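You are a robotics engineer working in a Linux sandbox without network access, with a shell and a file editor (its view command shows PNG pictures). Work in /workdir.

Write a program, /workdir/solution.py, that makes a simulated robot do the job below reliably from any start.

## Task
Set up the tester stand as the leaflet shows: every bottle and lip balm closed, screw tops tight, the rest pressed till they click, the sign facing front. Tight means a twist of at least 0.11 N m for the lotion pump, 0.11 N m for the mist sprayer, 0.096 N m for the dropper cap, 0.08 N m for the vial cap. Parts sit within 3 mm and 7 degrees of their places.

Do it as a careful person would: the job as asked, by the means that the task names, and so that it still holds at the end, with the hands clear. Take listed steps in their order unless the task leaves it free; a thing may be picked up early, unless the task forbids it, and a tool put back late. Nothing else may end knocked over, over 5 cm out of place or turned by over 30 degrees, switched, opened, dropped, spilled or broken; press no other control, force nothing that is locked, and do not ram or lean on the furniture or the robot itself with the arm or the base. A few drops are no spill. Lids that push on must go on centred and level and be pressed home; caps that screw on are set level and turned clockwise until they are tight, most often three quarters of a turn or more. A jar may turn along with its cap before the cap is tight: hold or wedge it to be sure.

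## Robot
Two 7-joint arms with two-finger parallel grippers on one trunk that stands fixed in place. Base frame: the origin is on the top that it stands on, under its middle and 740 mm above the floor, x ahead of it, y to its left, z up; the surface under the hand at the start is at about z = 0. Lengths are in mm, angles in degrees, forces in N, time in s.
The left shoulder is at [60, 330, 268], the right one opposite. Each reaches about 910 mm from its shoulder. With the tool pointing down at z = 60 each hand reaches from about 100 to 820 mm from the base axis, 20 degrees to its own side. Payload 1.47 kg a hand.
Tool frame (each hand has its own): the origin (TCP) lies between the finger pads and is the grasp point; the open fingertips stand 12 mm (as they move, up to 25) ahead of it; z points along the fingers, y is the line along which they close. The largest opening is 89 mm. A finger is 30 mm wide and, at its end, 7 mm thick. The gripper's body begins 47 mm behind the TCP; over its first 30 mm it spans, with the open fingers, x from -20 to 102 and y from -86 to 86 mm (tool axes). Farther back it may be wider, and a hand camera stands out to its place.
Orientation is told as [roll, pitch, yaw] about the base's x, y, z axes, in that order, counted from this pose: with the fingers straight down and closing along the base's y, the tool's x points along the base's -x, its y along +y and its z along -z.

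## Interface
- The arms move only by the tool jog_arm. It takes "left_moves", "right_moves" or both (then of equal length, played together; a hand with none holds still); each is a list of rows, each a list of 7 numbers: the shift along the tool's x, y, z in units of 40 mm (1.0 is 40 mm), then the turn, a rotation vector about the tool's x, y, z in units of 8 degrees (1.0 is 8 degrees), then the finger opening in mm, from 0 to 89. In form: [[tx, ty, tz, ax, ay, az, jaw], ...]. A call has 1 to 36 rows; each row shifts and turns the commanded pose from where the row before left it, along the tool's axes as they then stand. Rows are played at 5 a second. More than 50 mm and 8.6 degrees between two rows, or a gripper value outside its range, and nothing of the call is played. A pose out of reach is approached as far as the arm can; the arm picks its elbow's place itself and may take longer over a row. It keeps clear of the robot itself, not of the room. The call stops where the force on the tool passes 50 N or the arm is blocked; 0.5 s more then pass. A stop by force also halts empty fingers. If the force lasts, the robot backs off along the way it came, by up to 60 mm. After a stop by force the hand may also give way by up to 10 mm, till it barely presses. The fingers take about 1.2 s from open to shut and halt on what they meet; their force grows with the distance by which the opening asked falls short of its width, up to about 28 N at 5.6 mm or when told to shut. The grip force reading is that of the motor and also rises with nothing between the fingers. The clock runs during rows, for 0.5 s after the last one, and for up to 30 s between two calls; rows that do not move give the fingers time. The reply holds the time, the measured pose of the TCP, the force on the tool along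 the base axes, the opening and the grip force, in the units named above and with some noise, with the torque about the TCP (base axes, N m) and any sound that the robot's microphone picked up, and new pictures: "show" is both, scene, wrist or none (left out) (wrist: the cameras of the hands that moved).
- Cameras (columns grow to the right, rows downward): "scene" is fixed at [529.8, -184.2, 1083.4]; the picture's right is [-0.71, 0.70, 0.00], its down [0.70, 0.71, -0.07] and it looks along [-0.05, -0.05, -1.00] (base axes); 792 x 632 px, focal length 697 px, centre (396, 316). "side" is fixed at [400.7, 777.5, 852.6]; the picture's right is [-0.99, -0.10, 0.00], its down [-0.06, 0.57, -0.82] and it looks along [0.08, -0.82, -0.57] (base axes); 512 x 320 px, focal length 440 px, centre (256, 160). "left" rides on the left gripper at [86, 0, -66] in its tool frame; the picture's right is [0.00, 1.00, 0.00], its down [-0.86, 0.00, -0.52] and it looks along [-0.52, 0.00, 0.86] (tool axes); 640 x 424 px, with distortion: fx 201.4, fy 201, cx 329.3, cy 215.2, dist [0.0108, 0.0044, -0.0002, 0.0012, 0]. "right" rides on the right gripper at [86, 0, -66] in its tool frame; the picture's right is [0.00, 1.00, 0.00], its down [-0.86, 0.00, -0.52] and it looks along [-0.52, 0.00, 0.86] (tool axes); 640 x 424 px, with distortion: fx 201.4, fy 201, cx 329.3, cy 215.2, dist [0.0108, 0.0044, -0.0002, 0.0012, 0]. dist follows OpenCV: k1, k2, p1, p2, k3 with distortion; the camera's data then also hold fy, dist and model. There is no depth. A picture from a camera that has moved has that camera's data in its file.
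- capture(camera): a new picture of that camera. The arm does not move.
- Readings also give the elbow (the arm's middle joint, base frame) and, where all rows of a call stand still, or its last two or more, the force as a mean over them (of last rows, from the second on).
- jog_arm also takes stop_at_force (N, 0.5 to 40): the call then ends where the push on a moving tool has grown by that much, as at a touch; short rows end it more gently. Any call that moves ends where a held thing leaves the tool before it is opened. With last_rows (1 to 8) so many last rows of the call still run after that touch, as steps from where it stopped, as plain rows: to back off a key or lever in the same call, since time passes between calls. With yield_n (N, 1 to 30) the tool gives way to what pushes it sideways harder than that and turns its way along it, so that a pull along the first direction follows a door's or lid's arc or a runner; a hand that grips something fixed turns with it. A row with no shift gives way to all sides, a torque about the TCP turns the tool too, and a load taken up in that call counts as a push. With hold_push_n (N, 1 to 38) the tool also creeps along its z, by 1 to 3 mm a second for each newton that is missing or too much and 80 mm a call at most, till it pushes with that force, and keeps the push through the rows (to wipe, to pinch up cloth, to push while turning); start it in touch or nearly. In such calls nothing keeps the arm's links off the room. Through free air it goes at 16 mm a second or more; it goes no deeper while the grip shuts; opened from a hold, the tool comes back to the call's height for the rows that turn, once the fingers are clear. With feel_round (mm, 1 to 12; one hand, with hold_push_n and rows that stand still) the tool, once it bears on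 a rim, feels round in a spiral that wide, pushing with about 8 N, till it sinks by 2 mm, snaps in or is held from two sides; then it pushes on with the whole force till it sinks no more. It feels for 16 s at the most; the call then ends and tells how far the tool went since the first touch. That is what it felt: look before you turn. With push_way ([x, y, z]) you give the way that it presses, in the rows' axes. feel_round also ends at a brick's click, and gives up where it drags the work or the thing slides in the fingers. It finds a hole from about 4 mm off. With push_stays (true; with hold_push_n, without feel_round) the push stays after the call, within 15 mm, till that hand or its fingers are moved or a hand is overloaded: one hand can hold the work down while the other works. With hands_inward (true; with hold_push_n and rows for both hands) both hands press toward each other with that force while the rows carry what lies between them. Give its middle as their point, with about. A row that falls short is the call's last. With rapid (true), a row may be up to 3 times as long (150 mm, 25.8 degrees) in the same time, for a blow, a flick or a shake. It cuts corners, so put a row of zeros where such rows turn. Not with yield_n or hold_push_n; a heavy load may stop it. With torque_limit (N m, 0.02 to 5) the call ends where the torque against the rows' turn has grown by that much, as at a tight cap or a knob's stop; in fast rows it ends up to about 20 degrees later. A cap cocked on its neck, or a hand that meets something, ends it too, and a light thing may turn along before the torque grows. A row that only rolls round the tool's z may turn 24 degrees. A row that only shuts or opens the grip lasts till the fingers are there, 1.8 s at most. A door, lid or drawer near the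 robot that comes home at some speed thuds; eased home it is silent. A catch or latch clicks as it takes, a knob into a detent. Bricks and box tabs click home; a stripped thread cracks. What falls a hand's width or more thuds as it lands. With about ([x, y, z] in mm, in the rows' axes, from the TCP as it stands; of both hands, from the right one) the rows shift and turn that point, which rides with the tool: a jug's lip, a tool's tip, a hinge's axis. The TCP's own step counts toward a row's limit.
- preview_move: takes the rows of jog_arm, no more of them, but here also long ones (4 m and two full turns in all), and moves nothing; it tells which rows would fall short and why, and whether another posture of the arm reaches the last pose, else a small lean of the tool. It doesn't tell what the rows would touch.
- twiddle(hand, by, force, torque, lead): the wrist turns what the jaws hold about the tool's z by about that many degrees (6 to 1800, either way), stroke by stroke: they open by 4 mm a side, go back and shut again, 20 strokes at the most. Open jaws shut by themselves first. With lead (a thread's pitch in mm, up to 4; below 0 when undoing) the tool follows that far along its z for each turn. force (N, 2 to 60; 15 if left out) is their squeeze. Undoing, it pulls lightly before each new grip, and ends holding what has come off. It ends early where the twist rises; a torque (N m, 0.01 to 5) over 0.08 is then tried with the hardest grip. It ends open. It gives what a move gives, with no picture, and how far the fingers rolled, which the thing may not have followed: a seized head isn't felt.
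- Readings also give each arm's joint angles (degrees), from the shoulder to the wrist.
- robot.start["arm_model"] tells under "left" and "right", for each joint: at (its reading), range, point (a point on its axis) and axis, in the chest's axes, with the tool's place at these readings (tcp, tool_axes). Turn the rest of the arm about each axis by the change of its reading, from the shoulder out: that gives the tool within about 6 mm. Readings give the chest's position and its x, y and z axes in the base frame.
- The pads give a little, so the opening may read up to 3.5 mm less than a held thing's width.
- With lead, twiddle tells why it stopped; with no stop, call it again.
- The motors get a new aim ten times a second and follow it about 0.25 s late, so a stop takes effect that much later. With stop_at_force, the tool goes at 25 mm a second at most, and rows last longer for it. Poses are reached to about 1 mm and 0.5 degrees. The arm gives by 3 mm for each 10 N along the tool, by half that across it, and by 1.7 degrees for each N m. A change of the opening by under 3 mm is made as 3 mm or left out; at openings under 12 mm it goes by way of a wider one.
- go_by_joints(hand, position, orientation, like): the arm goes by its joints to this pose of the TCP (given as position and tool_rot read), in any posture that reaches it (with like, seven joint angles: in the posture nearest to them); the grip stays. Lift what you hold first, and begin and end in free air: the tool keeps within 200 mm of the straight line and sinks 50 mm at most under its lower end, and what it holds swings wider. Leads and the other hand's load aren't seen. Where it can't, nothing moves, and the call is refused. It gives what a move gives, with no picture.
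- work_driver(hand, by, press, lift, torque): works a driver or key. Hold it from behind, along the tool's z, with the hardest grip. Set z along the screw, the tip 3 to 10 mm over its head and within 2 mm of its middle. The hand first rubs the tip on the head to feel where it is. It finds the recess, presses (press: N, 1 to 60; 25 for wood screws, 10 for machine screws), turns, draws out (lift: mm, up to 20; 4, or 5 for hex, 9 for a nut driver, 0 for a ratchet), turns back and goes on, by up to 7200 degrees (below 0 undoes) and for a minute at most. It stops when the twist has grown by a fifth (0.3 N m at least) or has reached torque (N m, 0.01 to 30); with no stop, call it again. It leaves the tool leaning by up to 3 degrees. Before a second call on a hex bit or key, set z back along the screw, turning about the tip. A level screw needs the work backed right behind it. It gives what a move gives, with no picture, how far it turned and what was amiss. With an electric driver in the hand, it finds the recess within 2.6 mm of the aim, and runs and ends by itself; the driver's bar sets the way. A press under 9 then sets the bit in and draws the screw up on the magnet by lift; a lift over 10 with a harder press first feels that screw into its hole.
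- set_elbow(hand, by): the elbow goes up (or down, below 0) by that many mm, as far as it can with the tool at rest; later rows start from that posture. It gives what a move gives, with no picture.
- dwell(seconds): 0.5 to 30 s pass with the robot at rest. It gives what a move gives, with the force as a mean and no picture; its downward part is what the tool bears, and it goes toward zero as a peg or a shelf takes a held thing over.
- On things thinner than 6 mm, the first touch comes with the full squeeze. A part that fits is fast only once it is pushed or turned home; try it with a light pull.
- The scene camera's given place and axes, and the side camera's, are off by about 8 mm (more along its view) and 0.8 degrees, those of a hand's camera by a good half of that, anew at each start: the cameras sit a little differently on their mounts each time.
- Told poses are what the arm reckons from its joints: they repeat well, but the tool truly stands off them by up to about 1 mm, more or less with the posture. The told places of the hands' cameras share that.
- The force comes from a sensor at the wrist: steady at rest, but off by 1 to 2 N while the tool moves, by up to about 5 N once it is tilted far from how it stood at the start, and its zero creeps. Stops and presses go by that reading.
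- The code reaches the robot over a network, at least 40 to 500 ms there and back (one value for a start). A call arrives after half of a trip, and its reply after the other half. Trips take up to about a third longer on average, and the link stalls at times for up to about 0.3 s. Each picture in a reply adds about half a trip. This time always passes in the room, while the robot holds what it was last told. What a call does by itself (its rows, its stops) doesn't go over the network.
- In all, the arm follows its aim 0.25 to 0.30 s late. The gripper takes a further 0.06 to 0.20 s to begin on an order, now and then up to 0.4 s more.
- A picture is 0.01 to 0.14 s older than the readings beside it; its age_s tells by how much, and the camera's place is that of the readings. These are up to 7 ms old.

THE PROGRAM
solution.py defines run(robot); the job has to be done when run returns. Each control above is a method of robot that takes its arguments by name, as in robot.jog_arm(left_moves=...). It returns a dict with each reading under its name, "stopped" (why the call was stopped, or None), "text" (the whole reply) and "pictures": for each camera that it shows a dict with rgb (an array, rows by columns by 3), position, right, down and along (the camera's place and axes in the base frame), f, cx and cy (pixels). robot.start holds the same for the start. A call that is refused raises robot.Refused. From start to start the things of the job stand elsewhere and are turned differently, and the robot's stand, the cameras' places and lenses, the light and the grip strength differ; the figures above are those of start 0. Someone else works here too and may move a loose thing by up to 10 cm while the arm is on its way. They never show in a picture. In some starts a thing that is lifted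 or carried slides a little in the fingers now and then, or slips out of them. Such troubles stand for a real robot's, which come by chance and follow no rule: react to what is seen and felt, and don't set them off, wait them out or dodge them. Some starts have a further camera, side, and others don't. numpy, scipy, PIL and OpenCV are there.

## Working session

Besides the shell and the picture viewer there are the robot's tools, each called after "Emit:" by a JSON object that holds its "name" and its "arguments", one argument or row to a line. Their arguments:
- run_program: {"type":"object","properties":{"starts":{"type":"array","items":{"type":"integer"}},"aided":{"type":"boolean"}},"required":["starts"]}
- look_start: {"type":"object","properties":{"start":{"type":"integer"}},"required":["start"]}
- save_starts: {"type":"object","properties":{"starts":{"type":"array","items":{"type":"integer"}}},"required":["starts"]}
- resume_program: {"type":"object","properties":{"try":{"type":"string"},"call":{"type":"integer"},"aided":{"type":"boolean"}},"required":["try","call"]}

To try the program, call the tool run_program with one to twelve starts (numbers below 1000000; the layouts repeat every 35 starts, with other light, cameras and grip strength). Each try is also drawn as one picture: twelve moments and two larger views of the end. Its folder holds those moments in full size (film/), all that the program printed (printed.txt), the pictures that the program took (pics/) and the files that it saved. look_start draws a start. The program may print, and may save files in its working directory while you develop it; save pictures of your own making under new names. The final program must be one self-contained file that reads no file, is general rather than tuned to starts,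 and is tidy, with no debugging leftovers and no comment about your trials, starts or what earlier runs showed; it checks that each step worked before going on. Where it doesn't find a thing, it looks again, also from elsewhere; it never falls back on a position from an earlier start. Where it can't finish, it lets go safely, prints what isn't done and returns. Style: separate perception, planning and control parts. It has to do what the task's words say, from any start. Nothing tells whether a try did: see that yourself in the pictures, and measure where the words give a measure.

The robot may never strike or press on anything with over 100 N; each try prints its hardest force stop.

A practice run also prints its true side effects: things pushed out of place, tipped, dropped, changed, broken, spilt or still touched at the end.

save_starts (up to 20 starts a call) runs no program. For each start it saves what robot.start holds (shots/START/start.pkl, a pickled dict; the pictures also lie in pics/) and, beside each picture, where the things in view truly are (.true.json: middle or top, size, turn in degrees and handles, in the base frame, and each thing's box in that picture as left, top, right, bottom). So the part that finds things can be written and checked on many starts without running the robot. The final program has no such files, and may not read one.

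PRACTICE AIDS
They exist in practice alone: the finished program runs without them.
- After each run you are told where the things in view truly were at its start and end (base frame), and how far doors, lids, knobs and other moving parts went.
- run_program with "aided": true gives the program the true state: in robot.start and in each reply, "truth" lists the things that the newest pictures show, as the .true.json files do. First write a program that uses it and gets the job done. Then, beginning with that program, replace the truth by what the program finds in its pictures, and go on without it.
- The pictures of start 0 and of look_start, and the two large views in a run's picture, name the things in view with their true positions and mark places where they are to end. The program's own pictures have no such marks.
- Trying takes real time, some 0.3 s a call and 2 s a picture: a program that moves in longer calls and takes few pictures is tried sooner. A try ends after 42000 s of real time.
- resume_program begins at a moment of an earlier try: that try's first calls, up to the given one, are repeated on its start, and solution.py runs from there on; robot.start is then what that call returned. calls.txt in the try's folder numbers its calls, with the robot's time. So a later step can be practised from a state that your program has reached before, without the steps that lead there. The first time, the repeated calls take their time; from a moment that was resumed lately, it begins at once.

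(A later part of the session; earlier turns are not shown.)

```bash
cd /workdir; ls -la dev dev/src; wc -l dev/src/*.py
```

```text
# NOTES (keep up to date; context gets compacted)
## Task facts
Leaflet steps (keep order): 1 stand (already there) 2 bottles into upper holes (lotion,mist,serum,vial from -u to +u) 3 pump/sprayer/dropper (screw), roller (press)
4 wide cover(lotion), slim cover(mist), vial cap(screw) 5 tubes pink,yellow,green,purple 6 balm caps (same colours) 7 sign in slot. No labels in leaflet -> yaw free.
Stand frame S: origin stand centre on table, u = base yaw 135, v = back (base 225). start0 origin (515.55,-332.75); starts 1,14,25,31: (480.4,-296.9).
Stand u+-130, v -75..75, step at v=-15, z 30 / 50; upper holes v=16.4 u=-92,-24,40,98 r=21,18,15,11.3 floor z=34; lower holes v=-43.6 u=+-30,+-90 r 9.3; slot v 56.8..64.2 u+-86
Mat u+-360, v -180..140, z=8 (things on it wake and roll slowly once anything on it is touched). Sign starts at v=120 (170x4x110, z 8..118). Table: v>-228,u>-505. Wall v~565, cork board ~535 (elbow hit it at v=482!).
Posts (u,v,top): A(173,87,~102) B(252,90, holds sprayer) C(318,90,66) D(295,21.5,20); rings r~12.5 h~16 at u=-185.5,-245.5 v=-55.5; u=-186,-246,-306 v=11.4
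Truth list lacks balm caps; its yaw is useless for lying things. Lying at start: pump,dropper,roller,vial cap,slim cover nearly always; wide cover, serum, vial, tubes sometimes.
## Robot
xArm7; j7 dead zone when camera side points to own shoulder. jog = min-norm IK (predictable), go_by_joints = linear in joints. tip(w)=sqrt(3025-(w/2-9)^2)-30.
TR(yaw,tilt): tilt>0 camera side up; camera side dir = yaw+180. Camera looks straight down at tilt 31. Table-level tilt range about -40..65.
Hand cam mount error up to 9 mm along view, f 0.5%, centre 1-2 px: calibrate on the stand edges (0.2 px).
Exploration helpers: dev/xk.py, dev/xv.py (not for the final file). Write logs to a file (printed tail costs tokens). Each run reply costs ~1.3k tokens per start.
dev:
total 144
drwxr-xr-x 5 agent agent 4096 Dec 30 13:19 .
drwxr-xr-x 7 agent agent 4096 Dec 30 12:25 ..
drwxr-xr-x 2 agent agent 4096 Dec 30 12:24 __pycache__
-rw-r--r-- 1 agent agent 1106 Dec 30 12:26 armfit.py
-rw-r--r-- 1 agent agent 2782 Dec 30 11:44 collect.py
-rw-r--r-- 1 agent agent 2041 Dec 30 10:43 dry.py
-rw-r--r-- 1 agent agent  753 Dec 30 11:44 drycollect.py
-rw-r--r-- 1 agent agent 2947 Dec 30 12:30 ds.py
-rw-r--r-- 1 agent agent 5192 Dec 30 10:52 exp.py
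-rw-r--r-- 1 agent agent 3305 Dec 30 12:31 harness.py
-rwxr-xr-x 1 agent agent  477 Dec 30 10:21 lg.sh
-rw-r--r-- 1 agent agent 2771 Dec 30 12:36 measure.py
-rw-r--r-- 1 agent agent  698 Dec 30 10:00 mont.py
drwxr-xr-x 2 agent agent 4096 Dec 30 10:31 old
-rw-r--r-- 1 agent agent    0 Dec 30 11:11 out.txt
-rw-r--r-- 1 agent agent  862 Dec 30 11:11 pics.pkl
-rw-r--r-- 1 agent agent 2568 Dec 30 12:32 rect.py
-rw-r--r-- 1 agent agent  534 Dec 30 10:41 show.py
drwxr-xr-x 3 agent agent 4096 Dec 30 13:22 src
-rw-r--r-- 1 agent agent 1230 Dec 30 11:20 t1.py
-rw-r--r-- 1 agent agent  409 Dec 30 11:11 t2.py
-rw-r--r-- 1 agent agent  496 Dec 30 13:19 t3.py
-rw-r--r-- 1 agent agent 1764 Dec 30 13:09 tclose.py
-rw-r--r-- 1 agent agent 2288 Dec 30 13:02 tposes.py
-rw-r--r-- 1 agent agent 1190 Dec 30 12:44 tsearch.py
-rw-r--r-- 1 agent agent  263 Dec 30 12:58 v1.py
-rw-r--r-- 1 agent agent 1005 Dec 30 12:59 v2.py
-rw-r--r-- 1 agent agent  865 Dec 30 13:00 v3.py
-rw-r--r-- 1 agent agent 1190 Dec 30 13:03 v4.py
-rw-r--r-- 1 agent agent  823 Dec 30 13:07 v5.py
-rw-r--r-- 1 agent agent  448 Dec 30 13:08 v6.py
-rw-r--r-- 1 agent agent  567 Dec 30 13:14 v7.py
-rw-r--r-- 1 agent agent  644 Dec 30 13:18 v8.py
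-rw-r--r-- 1 agent agent 4036 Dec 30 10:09 xk.py
-rw-r--r-- 1 agent agent 4370 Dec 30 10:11 xv.py

dev/src:
total 124
drwxr-xr-x 3 agent agent  4096 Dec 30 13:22 .
drwxr-xr-x 5 agent agent  4096 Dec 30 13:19 ..
drwxr-xr-x 2 agent agent  4096 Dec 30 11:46 __pycache__
-rw-r--r-- 1 agent agent  6049 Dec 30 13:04 a_geometry.py
-rw-r--r-- 1 agent agent  7273 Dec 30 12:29 b_robot.py
-rw-r--r-- 1 agent agent  7946 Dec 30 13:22 c_things.py
-rw-r--r-- 1 agent agent  4673 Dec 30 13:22 d2_parts.py
-rw-r--r-- 1 agent agent 20259 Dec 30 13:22 d3_search.py
-rw-r--r-- 1 agent agent  6032 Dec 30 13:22 d4_judge.py
-rw-r--r-- 1 agent agent 17287 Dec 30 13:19 d_vision.py
-rw-r--r-- 1 agent agent 26387 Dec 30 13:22 e_planning.py
-rw-r--r-- 1 agent agent  3147 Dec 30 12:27 f_control.py
  161 dev/src/a_geometry.py
  125 dev/src/b_robot.py
  139 dev/src/c_things.py
   81 dev/src/d2_parts.py
  355 dev/src/d3_search.py
  112 dev/src/d4_judge.py
  332 dev/src/d_vision.py
  515 dev/src/e_planning.py
   77 dev/src/f_control.py
 1897 total
```

```bash
cd /workdir/dev/src; cat a_geometry.py b_robot.py
```

```text
"""Sets up the tester stand with a two-armed robot.

The file has five parts: models (geometry, robot, things), perception, planning, control and the job itself.
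Lengths are in mm, angles in degrees, poses are 4 x 4 matrices in the robot's base frame.
"""
from dataclasses import dataclass, field, replace
from functools import cached_property, lru_cache

import cv2
import numpy as np
from scipy.optimize import linear_sum_assignment
from scipy.spatial.transform import Rotation

# ======================================================================================================================
# MODELS: geometry
# ======================================================================================================================

UP = np.array([0.0, 0.0, 1.0])


class Trouble(Exception):
    """A step did not work out; the message says what was found."""


def unit(v):
    v = np.asarray(v, float)
    return v / np.maximum(np.linalg.norm(v, axis=-1, keepdims=True), 1e-9)


def turn(axis, degrees):
    """Rotation matrices about the x (0), y (1) or z (2) axis."""
    angle = np.radians(degrees)
    i, j = (axis + 1) % 3, (axis + 2) % 3
    m = np.zeros(np.shape(angle) + (3, 3))
    m[..., axis, axis] = 1
    m[..., i, i] = m[..., j, j] = np.cos(angle)
    m[..., j, i] = np.sin(angle)
    m[..., i, j] = -m[..., j, i]
    return m


def make_pose(axes, origin):
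    axes, origin = np.asarray(axes, float), np.asarray(origin, float)
    pose = np.zeros(np.broadcast_shapes(axes.shape[:-2], origin.shape[:-1]) + (4, 4))
    pose[..., :3, :3], pose[..., :3, 3], pose[..., 3, 3] = axes, origin, 1
    return pose


def shifted(pose, shift):
    return make_pose(pose[..., :3, :3], pose[..., :3, 3] + shift)


def carry(pose, points):
    """Points given in a pose's own frame, in the frame that the pose is given in."""
    points = np.asarray(points, pose.dtype)
    if points.ndim == 1:
        return pose[..., :3, :3] @ points + pose[..., :3, 3]
    return points @ pose[..., :3, :3].swapaxes(-1, -2) + pose[..., None, :3, 3]


def azimuth(v):
    return np.degrees(np.arctan2(v[..., 1], v[..., 0]))


def angle_between(a, b):
    return np.degrees(np.arccos(np.clip(np.sum(unit(a) * unit(b), -1), -1, 1)))


def wrap(degrees):
    return (degrees + 180) % 360 - 180


def direction(heading, elevation=0.0):
    h, e = np.radians(heading), np.radians(elevation)
    return np.stack(np.broadcast_arrays(np.cos(h) * np.cos(e), np.sin(h) * np.cos(e), np.sin(e)), -1)


def upright(origin, heading=0.0):
    return make_pose(turn(2, heading), origin)


def along(origin, axis):
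    """The pose at origin whose z is the given axis and whose y is level."""
    return make_pose(turn(2, azimuth(axis)) @ turn(1, angle_between(axis, UP)), origin)


def tool_axes(heading, tilt):
    """Tool axes with level jaws: the camera's side faces heading and is raised by tilt from the pose straight down."""
    return turn(2, heading) @ np.diag([1.0, -1.0, -1.0]) @ turn(1, tilt)


def between(start, end, count):
    """Count evenly spaced poses on the straight way after start, the last one being end."""
    share = np.arange(1, count + 1)[:, None] / count
    swing = Rotation.from_matrix(start[:3, :3].T @ end[:3, :3]).as_rotvec()
    axes = start[:3, :3] @ Rotation.from_rotvec(share * swing).as_matrix()
    return make_pose(axes, start[:3, 3] + share * (end[:3, 3] - start[:3, 3]))


def apart(a, b):
    """Distance and angle between two poses."""
    swing = Rotation.from_matrix(a[:3, :3].T @ b[:3, :3]).magnitude()
    return np.linalg.norm(a[:3, 3] - b[:3, 3]), np.degrees(swing)


def steps(low, high, spacing):
    return np.linspace(low, high, int(np.ceil(abs(high - low) / spacing)) + 1)


def block(near, far, spacing):
    """Points on the surface of a block between two level rectangles, each (x0, x1, y0, y1, z)."""
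    near, far = np.array(near, float), np.array(far, float)
    size = [max(r[1] - r[0] for r in (near, far)), max(r[3] - r[2] for r in (near, far)), np.abs(far - near).max()]
    a, b, c = np.meshgrid(*[steps(0, 1, spacing / max(s, 1e-6)) for s in size], indexing="ij")
    skin = (a % 1 == 0) | (b % 1 == 0) | (c % 1 == 0)
    a, b, r = a[skin], b[skin], near + c[skin, None] * (far - near)
    return np.c_[r[:, 0] + a * (r[:, 1] - r[:, 0]), r[:, 2] + b * (r[:, 3] - r[:, 2]), r[:, 4]]


def box(x0, x1, y0, y1, z0, z1, spacing):
    return block((x0, x1, y0, y1, z0), (x0, x1, y0, y1, z1), spacing)


def sheet(x0, x1, y0, y1, z, spacing):
    x, y = np.meshgrid(steps(x0, x1, spacing), steps(y0, y1, spacing))
    return np.c_[x.ravel(), y.ravel(), np.full(x.size, z)]


def ring(radius, z, count):
    return direction(np.arange(count) * 360 / count) * radius + UP * z


def lathe(profile, spacing):
    """Points on the closed surface that a profile of (z, radius) sweeps about z."""
    corners = np.array([(profile[0][0], 0), *profile, (profile[-1][0], 0)], float)
    rings = [ring(r, z, int(2 * np.pi * r / spacing) + 1)
             for a, b in zip(corners, corners[1:])
             for z, r in np.linspace(a, b, int(np.linalg.norm(b - a) / spacing) + 1, endpoint=False)]
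    return np.vstack(rings)


def beyond(values, low, high):
    """How far values lie outside a range."""
    return np.maximum(np.maximum(low - values, values - high), 0)


def outside(points, rectangle):
    """How far points lie outside a level rectangle (x0, x1, y0, y1); below zero inside it."""
    x, y, (x0, x1, y0, y1) = points[..., 0], points[..., 1], rectangle
    return np.maximum(np.maximum(x0 - x, x - x1), np.maximum(y0 - y, y - y1))


def nearest(a, b):
    """The least distance between two sets of points, for batches of such sets."""
    squares = np.sum(a ** 2, -1)[..., None] + np.sum(b ** 2, -1)[..., None, :] - 2 * a @ b.swapaxes(-1, -2)
    return np.sqrt(np.maximum(squares.min((-1, -2)), 0))


def gap_to_segment(points, a, b):
    share = np.clip(np.sum((points - a) * (b - a), -1) / np.sum((b - a) ** 2, -1), 0, 1)
    return np.linalg.norm(points - a - share[..., None] * (b - a), axis=-1)
from a_geometry import *
# ======================================================================================================================
# MODELS: the robot
# ======================================================================================================================

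PAD_HALF_WIDTH, PAD_LENGTH, PAD_CORNER = 16.0, 42.0, 3.0
WIDEST = 89.0
SHOULDER = np.array([60.0, 330.0, 268.0])
TRUNK = ((95.0, 200.0), (50.0, 2000.0))           # radius and top of its foot and of its pole
CAMERA_PLACE = np.array([86.0, 0.0, -66.0])
CAMERA_TILT = 31.0                               # tool tilt at which the hand's camera looks straight down


def fingertip(opening):
    """How far the fingertips stand ahead of the TCP."""
    return np.sqrt(55.0 ** 2 - (opening / 2 - 9) ** 2) - 30


@lru_cache(maxsize=None)
def hand_points(opening):
    """Points on the fingers, and on the rest of the hand, in the tool frame."""
    tip, inner = fingertip(opening), opening / 2
    root, knuckle_y, knuckle_z = tip - PAD_LENGTH, 53 + 0.42 * opening, tip - 68 - 0.15 * opening
    edge, flat = PAD_HALF_WIDTH, PAD_HALF_WIDTH - PAD_CORNER
    finger = np.vstack([box(-edge, edge, inner, inner + 7, root, tip - PAD_CORNER, 7),
                        sheet(-flat, flat, inner, inner + 7, tip, 4),
                        box(-8, 8, inner + 7, inner + 13, root, tip - 8, 7)])
    link = np.vstack([block((-14, 14, inner + 1, inner + 14, root), (-14, 14, 30, knuckle_y - 9, knuckle_z + 9), 10),
                      block((-8, 8, 45, knuckle_y, knuckle_z), (-8, 8, 45, 53, knuckle_z - 25), 10)])
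    body = np.vstack([block((-21, 21, -50, 50, -47), (-38, 38, -53, 53, -135), 14),
                      box(-58, -30, -18, 18, -128, -79, 12),
                      block((93, 97, -21, 21, -61), (75, 117, -21, 21, -92), 10),
                      box(75, 80, -21, 21, -80, -72, 10),
                      block((80, 90, -10, 10, -90), (36, 46, -10, 10, -120), 14),
                      lathe([(-200, 46), (-135, 46)], 20)])
    return np.vstack([finger, finger * [1, -1, 1]]), np.vstack([link, link * [1, -1, 1], body])


class Arm:
    """Kinematics of one arm. Joint angles may come in batches."""

    LOW = np.array([-175.0, -116, -175, -3, -175, -95, -175])
    HIGH = np.array([175.0, 118, 175, 181, 175, 178, 175])
    UPPER, FORE, HAND = np.array([[52.5, 0, 293], [-77.5, 0, 342.5], [-76, 0, 247]])
    FLIP = np.diag([-1.0, -1.0, 1.0])
    ELBOW_BALL, WRIST_BALL, HAND_BALL = 6, 16, 20                  # where these begin in the string of balls

    def __init__(self, side):
        self.side = side
        self.sign = 1 if side == "right" else -1
        self.shoulder = SHOULDER * [1, -self.sign, 1]
        self.refused = []                        # postures that the robot would not go to

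    def chain(self, joints):
        """Axes of the seven links, then the places of elbow, wrist and TCP."""
        links = []
        for i in range(7):
            step = turn(1, joints[..., i]) if i % 2 else turn(2, self.sign * joints[..., i])
            links.append(links[-1] @ step if links else step)
        elbow = self.shoulder + links[2] @ self.UPPER
        wrist = elbow + links[3] @ self.FORE
        return links, elbow, wrist, wrist + links[5] @ self.HAND

    def tool(self, joints):
        links, _, _, tcp = self.chain(joints)
        return make_pose(links[6] @ self.FLIP, tcp)

    def balls(self, joints):
        """Centres of a string of balls, each about 46 mm in radius, that fill the arm from shoulder to fingers."""
        links, elbow, wrist, tcp = self.chain(joints)
        return np.concatenate([carry(make_pose(axes, origin), centres) for axes, origin, centres in (
            (links[1], self.shoulder, [(0, 0, 0), (0, 80, 0), (0, 80, 70), (0, 75, 135), (0, 0, 150), (0, 0, 225)]),
            (links[3], elbow, [(0, 25, 0), (0, -30, 0), (0, -85, 0), (-40, -80, 48), (-77, -70, 95), (-77, 0, 95),
                               (-77, 0, 155), (-77, 0, 210)]),
            (links[4], wrist, [(0, -45, -95), (0, -45, -45), (0, -40, 0), (0, 25, 0)]),
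            (links[6] @ self.FLIP, tcp, [(0, 0, -250), (0, 0, -190), (0, 0, -130), (75, 0, -80), (0, 0, -70),
                                         (0, 0, -20)]))], -2)

    def slack(self, joints):
        """Degrees left to the nearest joint limit."""
        return np.minimum(joints - self.LOW, self.HIGH - joints).min(-1)

    def postures(self, pose):
        """Joint angles that reach a pose, sampled over the arm's free motion."""
        last = np.repeat(np.arange(-172.0, 173.0, 4.0), 2)
        link6 = pose[:3, :3] @ self.FLIP @ turn(2, -self.sign * last)
        reach = pose[:3, 3] - link6 @ self.HAND - self.shoulder
        upper, fore = np.linalg.norm(self.UPPER), np.linalg.norm(self.FORE)
        with np.errstate(invalid="ignore"):
            bend = np.degrees(np.arccos((np.sum(reach ** 2, 1) - upper ** 2 - fore ** 2) / (2 * upper * fore)))
            fourth = bend + angle_between(self.UPPER, self.FORE)
            in4 = turn(1, -fourth) @ self.UPPER + self.FORE
            in6 = np.einsum("nij,ni->nj", link6, reach)
            spread = np.degrees(np.arccos(in4[:, 2] / np.hypot(in6[:, 0], in6[:, 2])))
        sixth = np.degrees(np.arctan2(-in6[:, 0], in6[:, 2])) + spread * np.resize([1, -1], len(last))
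        fifth = azimuth(in4) - azimuth(np.einsum("nij,nj->ni", turn(1, sixth), in6))
        link3 = link6 @ turn(1, -sixth) @ turn(2, -fifth) @ turn(1, -fourth)
        first, second = azimuth(link3[:, :, 2]), angle_between(link3[:, :, 2], UP)
        third = azimuth(link3[:, 2] * [-1, 1, 1])
        joints = np.vstack([np.c_[self.sign * (first + flip), second * side, self.sign * (third + flip), fourth,
                                  self.sign * fifth, sixth, last] for flip, side in ((0, 1), (180, -1))])
        joints = wrap(joints[np.isfinite(joints).all(1)])
        return joints[self.slack(joints) > 0]

    def follow(self, joints, poses):
        """Joint angles along a run of poses, moving the joints as little as possible, as jogging does.

        Returns them for a batch of starting postures (postures x poses x 7), and which of these kept to the way.
        """
        track, kept = [], np.ones(len(joints), bool)
        for pose in poses:
            for _ in range(3):
                links, elbow, wrist, tcp = self.chain(joints)
                axes = np.stack([m[..., 1] if i % 2 else self.sign * m[..., 2] for i, m in enumerate(links)], 1)
                pivots = np.stack(np.broadcast_arrays(*[self.shoulder] * 3, elbow, wrist, wrist, tcp), 1)
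                jacobian = np.concatenate([np.cross(axes, tcp[:, None] - pivots) / 300, axes], 2).swapaxes(1, 2)
                swing = np.cross(links[6] @ self.FLIP, pose[:3, :3], axis=-2).sum(-1) / 2
                error = np.c_[(pose[:3, 3] - tcp) / 300, swing]
                pull = np.linalg.solve(jacobian @ jacobian.swapaxes(1, 2) + 1e-5 * np.eye(6), error[..., None])
                step = np.degrees(jacobian.swapaxes(1, 2) @ pull)[..., 0]
                joints = joints + step
                kept &= np.abs(step).max(1) < 20
            kept &= np.linalg.norm(error, axis=1) < 0.003
            track.append(joints)
        return np.stack(track, 1), kept
```

```bash
cd /workdir/dev/src; cat c_things.py f_control.py
```

```text
from b_robot import *
# ======================================================================================================================
# MODELS: the things. The stand's frame has its origin on the bench under the stand's middle, x along the rows of holes
# from the lotion's end, and y towards the back.
# ======================================================================================================================

MAT, MAT_TOP = (-360.0, 360.0, -180.0, 140.0), 8.0
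STAND_HALF_LENGTH, STAND_HALF_DEPTH, STAND_STEP, LOW_TOP, HIGH_TOP = 130.0, 75.2, -15.2, 30.0, 50.0
BACK_ROW, FRONT_ROW, SLOT_ROW = 16.4, -43.6, 60.5
SLOT_HALF_LENGTH, SLOT_HALF_WIDTH = 86.0, 3.7
POSTS = [(186, 89.7, 8.2, 5.3, 95), (252, 89.7, 8.2, 5.3, 82), (318.2, 89.7, 8.2, 5.3, 66), (295.2, 21.6, 8.2, 5.3, 20),
         (-185, -55.3, 11.8, 9.1, 16), (-245, -55.3, 11.8, 9.1, 16), (-185, 11.8, 14, 11.2, 16),
         (-245, 11.8, 11.8, 9.1, 16), (-305, 11.8, 11.8, 9.1, 16)]                      # x, y, radius, bore, top
MAT_PRINT = (258.0, 328.0, -175.0, -154.0)
BENCH = (-500.0, 540.0, -222.0, 330.0)           # the part of the bench on which parts are looked for
ROBOT_MAT = (-168.0, 500.0, -305.0, 77.0)        # from the robot's base, along the stand's axes
WALL = 530.0                                     # y of the pin board behind the bench
LEAFLET_WIDTH, LEAFLET_HEIGHT, LEAFLET_SLOPE = 420.0, 297.0, 60.0


@dataclass(frozen=True, eq=False)
class Kind:
    """A part. Its own frame has the origin at its foot and z along its axis."""

    name: str
    profile: tuple                               # (z, radius) from foot to top
    paints: tuple                                # (z up to which it holds, paint) from foot to top
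    band: tuple                                  # the z range that the fingers close on
    reach: float                                 # the lowest z that the fingers may reach while it is set in place
    home: tuple                                  # where its foot belongs, in the stand's frame
    on: str = ""                                 # the part that it closes
    travel: float = 0.0                          # how far it is screwed or pressed down from where it first rests
    twist: float = 0.0                           # N m that make it tight; 0 if it has no thread
    mouth: tuple = ()                            # (z, radius) of its opening
    length: float = 0.0                          # only for the flat sign: its extent along x

    @cached_property
    def height(self):
        return self.profile[-1][0]

    @cached_property
    def middle(self):
        return float(np.mean(self.band))

    @cached_property
    def width(self):
        return 2 * float(np.interp(self.middle, *np.transpose(self.profile)))

    @cached_property
    def clear(self):
        return self.paints[-1][1] == "clear"

    @cached_property
    def stands(self):
        """Whether it can stand on its foot without a holder."""
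        return self.profile[0][1] > 5

    @cached_property
    def rims(self):
        """(z, radius) of the circles at which the profile has a sharp corner."""
        corners = np.array([(0, 0), *self.profile, (self.height, 0)], float)
        sharp = angle_between(*[np.diff(corners, axis=0)[part] for part in (slice(None, -1), slice(1, None))]) > 50
        return [corner for corner in corners[1:-1][sharp] if corner[1] > 4] + [self.mouth] * bool(self.mouth)

    @lru_cache(maxsize=None)
    def skin(self, spacing):
        if self.length:
            return box(-self.length / 2, self.length / 2, -self.width / 2, self.width / 2, 0, self.height, spacing)
        return lathe(self.profile, spacing)


def bottle(name, paint, radius, shoulder, neck_start, neck, height, bore, across):
    bulge = (0.3 * shoulder + 0.7 * neck_start, 0.75 * radius + 0.25 * neck)
    profile = ((0, radius), (shoulder, radius), bulge, (neck_start, neck), (height, neck))
    return Kind(name, profile, ((height, paint),), (shoulder - 22, shoulder), 22, (across, BACK_ROW, 34),
                mouth=(height, bore))


COLOURS = ("pink", "yellow", "green", "purple")
KINDS = {kind.name: kind for kind in [
    bottle("lotion bottle", "white", 20, 68, 77, 10.5, 90, 8, -92),
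    bottle("mist bottle", "teal", 17, 60, 68, 9, 80, 6.5, -24),
    bottle("serum bottle", "amber", 14, 46, 52, 8.2, 64, 5.5, 40),
    bottle("scent vial", "blue", 10.3, 50, 52, 7.5, 64, 5.2, 98),
    Kind("lotion pump", ((0, 2), (54, 2), (60, 4.5), (69.5, 4.5), (69.5, 13.5), (84, 13.5), (84, 10.3), (92, 10.3),
                         (92, 3), (94.5, 3), (94.5, 7.5), (107, 7.5)), ((69.4, "white"), (94, "gold"), (107, "white")),
         (70, 84), 67, (-92, BACK_ROW, 42), "lotion bottle", 6.2, 0.11),
    Kind("mist sprayer", ((0, 2), (43, 2), (49, 4), (58.5, 4), (58.5, 12), (73, 12), (73, 8.7), (82, 8.7), (82, 3),
                          (84.5, 3), (84.5, 6.3), (97, 6.3)), ((58.4, "white"), (97, "black")),
         (59, 73), 55, (-24, BACK_ROW, 43.7), "mist bottle", 6.2, 0.11),
    Kind("dropper cap", ((0, 1.2), (6, 3), (45, 3), (45, 11.5), (59.5, 11.5), (59.5, 5.8), (65, 5.8), (71, 7), (79, 7),
                         (84, 3)), ((44.9, "clear"), (84, "white")),
         (45, 59.5), 42, (40, BACK_ROW, 41), "serum bottle", 6.2, 0.096),
    Kind("roller insert", ((0, 5.2), (8.5, 5.2), (8.5, 7.5), (15.5, 7.5), (18, 5), (18, 3.5), (21, 1.5)),
         ((18, "white"), (21, "silver")), (8.5, 15.5), 7, (98, BACK_ROW, 89.5), "scent vial", 2.3),
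    Kind("wide cover", ((0, 12.3), (25, 12.3), (27, 11.4)), ((27, "clear"),),
         (2, 25), 2, (-92, BACK_ROW, 126), "lotion pump", 2.3),
    Kind("slim cover", ((0, 10.8), (25, 10.8), (27, 9.9)), ((27, "clear"),),
         (2, 25), 2, (-24, BACK_ROW, 116), "mist sprayer", 2.3),
    Kind("vial cap", ((0, 10.4), (29, 10.4)), ((29, "silver"),),
         (2, 29), 2, (98, BACK_ROW, 87), "roller insert", 6.2, 0.08, mouth=(0, 8)),
    *[Kind(f"{colour} tube", ((0, 8.4), (47, 8.4), (47, 6.9), (59, 6.9), (60, 6)),
           ((0.5, colour), (7, "white"), (59.1, colour), (60, "white")), (25, 47), 20, (-90 + 60 * i, FRONT_ROW, 16))
      for i, colour in enumerate(COLOURS)],
    *[Kind(f"{colour} cap", ((0, 8.7), (16, 8.7)), ((16, colour),),
           (2, 16), 2, (-90 + 60 * i, FRONT_ROW, 63.3), f"{colour} tube", 2.2, mouth=(0, 7))
      for i, colour in enumerate(COLOURS)],
    Kind("sign", ((0, 2), (110, 2)), ((110, "pink"),), (85, 110), 60, (0, SLOT_ROW, 34), length=170),
]}                                               # in the leaflet's order
HOLES = {"lotion bottle": 21.0, "mist bottle": 18.0, "serum bottle": 15.0, "scent vial": 11.3,
         **{f"{colour} tube": 9.3 for colour in COLOURS}}                                # radius, by what stands in it


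@dataclass
class World:
    """What is known: the poses of the stand, the leaflet (the middle of its lower edge) and the parts."""

    stand: np.ndarray
    leaflet: np.ndarray = None
    parts: dict = field(default_factory=dict)
    seated: set = field(default_factory=set)     # the parts that sit in the stand
    missing: set = field(default_factory=set)    # the parts that were not seen where they were thought to be

    def home(self, name):
        """Where a part belongs: on the part that it closes if that is seated, else by the stand's measures."""
        kind = KINDS[name]
        if kind.on in self.seated:
            return shifted(self.parts[kind.on], UP * (kind.home[2] - KINDS[kind.on].home[2]))
        return self.stand @ upright(kind.home)

    def middle(self, name):
        return carry(self.parts[name], UP * KINDS[name].middle)

    def others(self, *names):
        return [(name, pose) for name, pose in self.parts.items() if name not in names]

    def ground(self, points):
        """Height of the mat or the bench under points."""
        return self.stand[2, 3] + MAT_TOP * (outside(carry(np.linalg.inv(self.stand), points), MAT) < 0)
from e_planning import *
# ======================================================================================================================
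# CONTROL: one hand
# ======================================================================================================================


class Hand:
    """Commands for one arm and its gripper, and their latest readings."""

    ROW_SHIFT, ROW_TURN, MOST_ROWS = 40.0, 8.0, 36

    def __init__(self, robot, side):
        self.robot, self.side, self.arm = robot, side, Arm(side)
        self.reading = robot.start
        self.jaw = min(self.width, WIDEST)

    def read(self, name):
        return np.array(self.reading[f"{self.side}_{name}"], float)

    @property
    def pose(self):
        axes = Rotation.from_euler("xyz", self.read("tool_rot"), degrees=True).as_matrix() @ tool_axes(180.0, 0.0)
        return make_pose(axes, self.read("position"))

    @property
    def position(self):
        return self.read("position")

    @property
    def joints(self):
        return self.read("joint angles")

    @property
    def width(self):
        return float(self.read("grip_width"))

    @property
    def stopped(self):
        return self.reading["stopped"]

    def play(self, poses, jaw=None, rest=0, **options):
        """Jogs through the poses, one row each, and then rests for some rows."""
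        self.jaw = self.jaw if jaw is None else float(np.clip(jaw, 0, WIDEST))
        rows, last = [], self.pose
        for pose in poses:
            step = np.linalg.inv(last) @ pose
            swing = Rotation.from_matrix(step[:3, :3]).as_rotvec(degrees=True)
            rows.append([*(step[:3, 3] / self.ROW_SHIFT).tolist(), *(swing / self.ROW_TURN).tolist(), self.jaw])
            last = pose
        rows += [[0.0] * 6 + [self.jaw]] * rest
        self.reading = self.robot.jog_arm(**{f"{self.side}_moves": rows}, **options)
        return self.reading

    def move(self, pose, jaw=None, pace=40.0, rest=0, **options):
        """Goes straight to a pose, at most pace mm a row."""
        distance, angle = apart(self.pose, pose)
        count = min(int(max(distance / pace, angle / self.ROW_TURN)) + 1, self.MOST_ROWS - rest)
        return self.play(between(self.pose, pose, count), jaw, rest, **options)

    def set_jaw(self, opening):
        return self.play([], opening, rest=1)

    def swing(self, postures):
        """Swings the joints through the postures. Returns False, and notes it, where the robot refuses one."""
        for joints in postures:
            pose = self.arm.tool(joints)
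            angles = Rotation.from_matrix(pose[:3, :3] @ tool_axes(180.0, 0.0).T).as_euler("xyz", degrees=True)
            try:
                self.reading = self.robot.go_by_joints(hand=self.side, position=pose[:3, 3].tolist(),
                                                       orientation=angles.tolist(), like=joints.tolist())
            except self.robot.Refused:
                self.arm.refused.append(joints)
                return False
        return True

    def picture(self):
        return self.robot.capture(camera=self.side)["pictures"][self.side]
```

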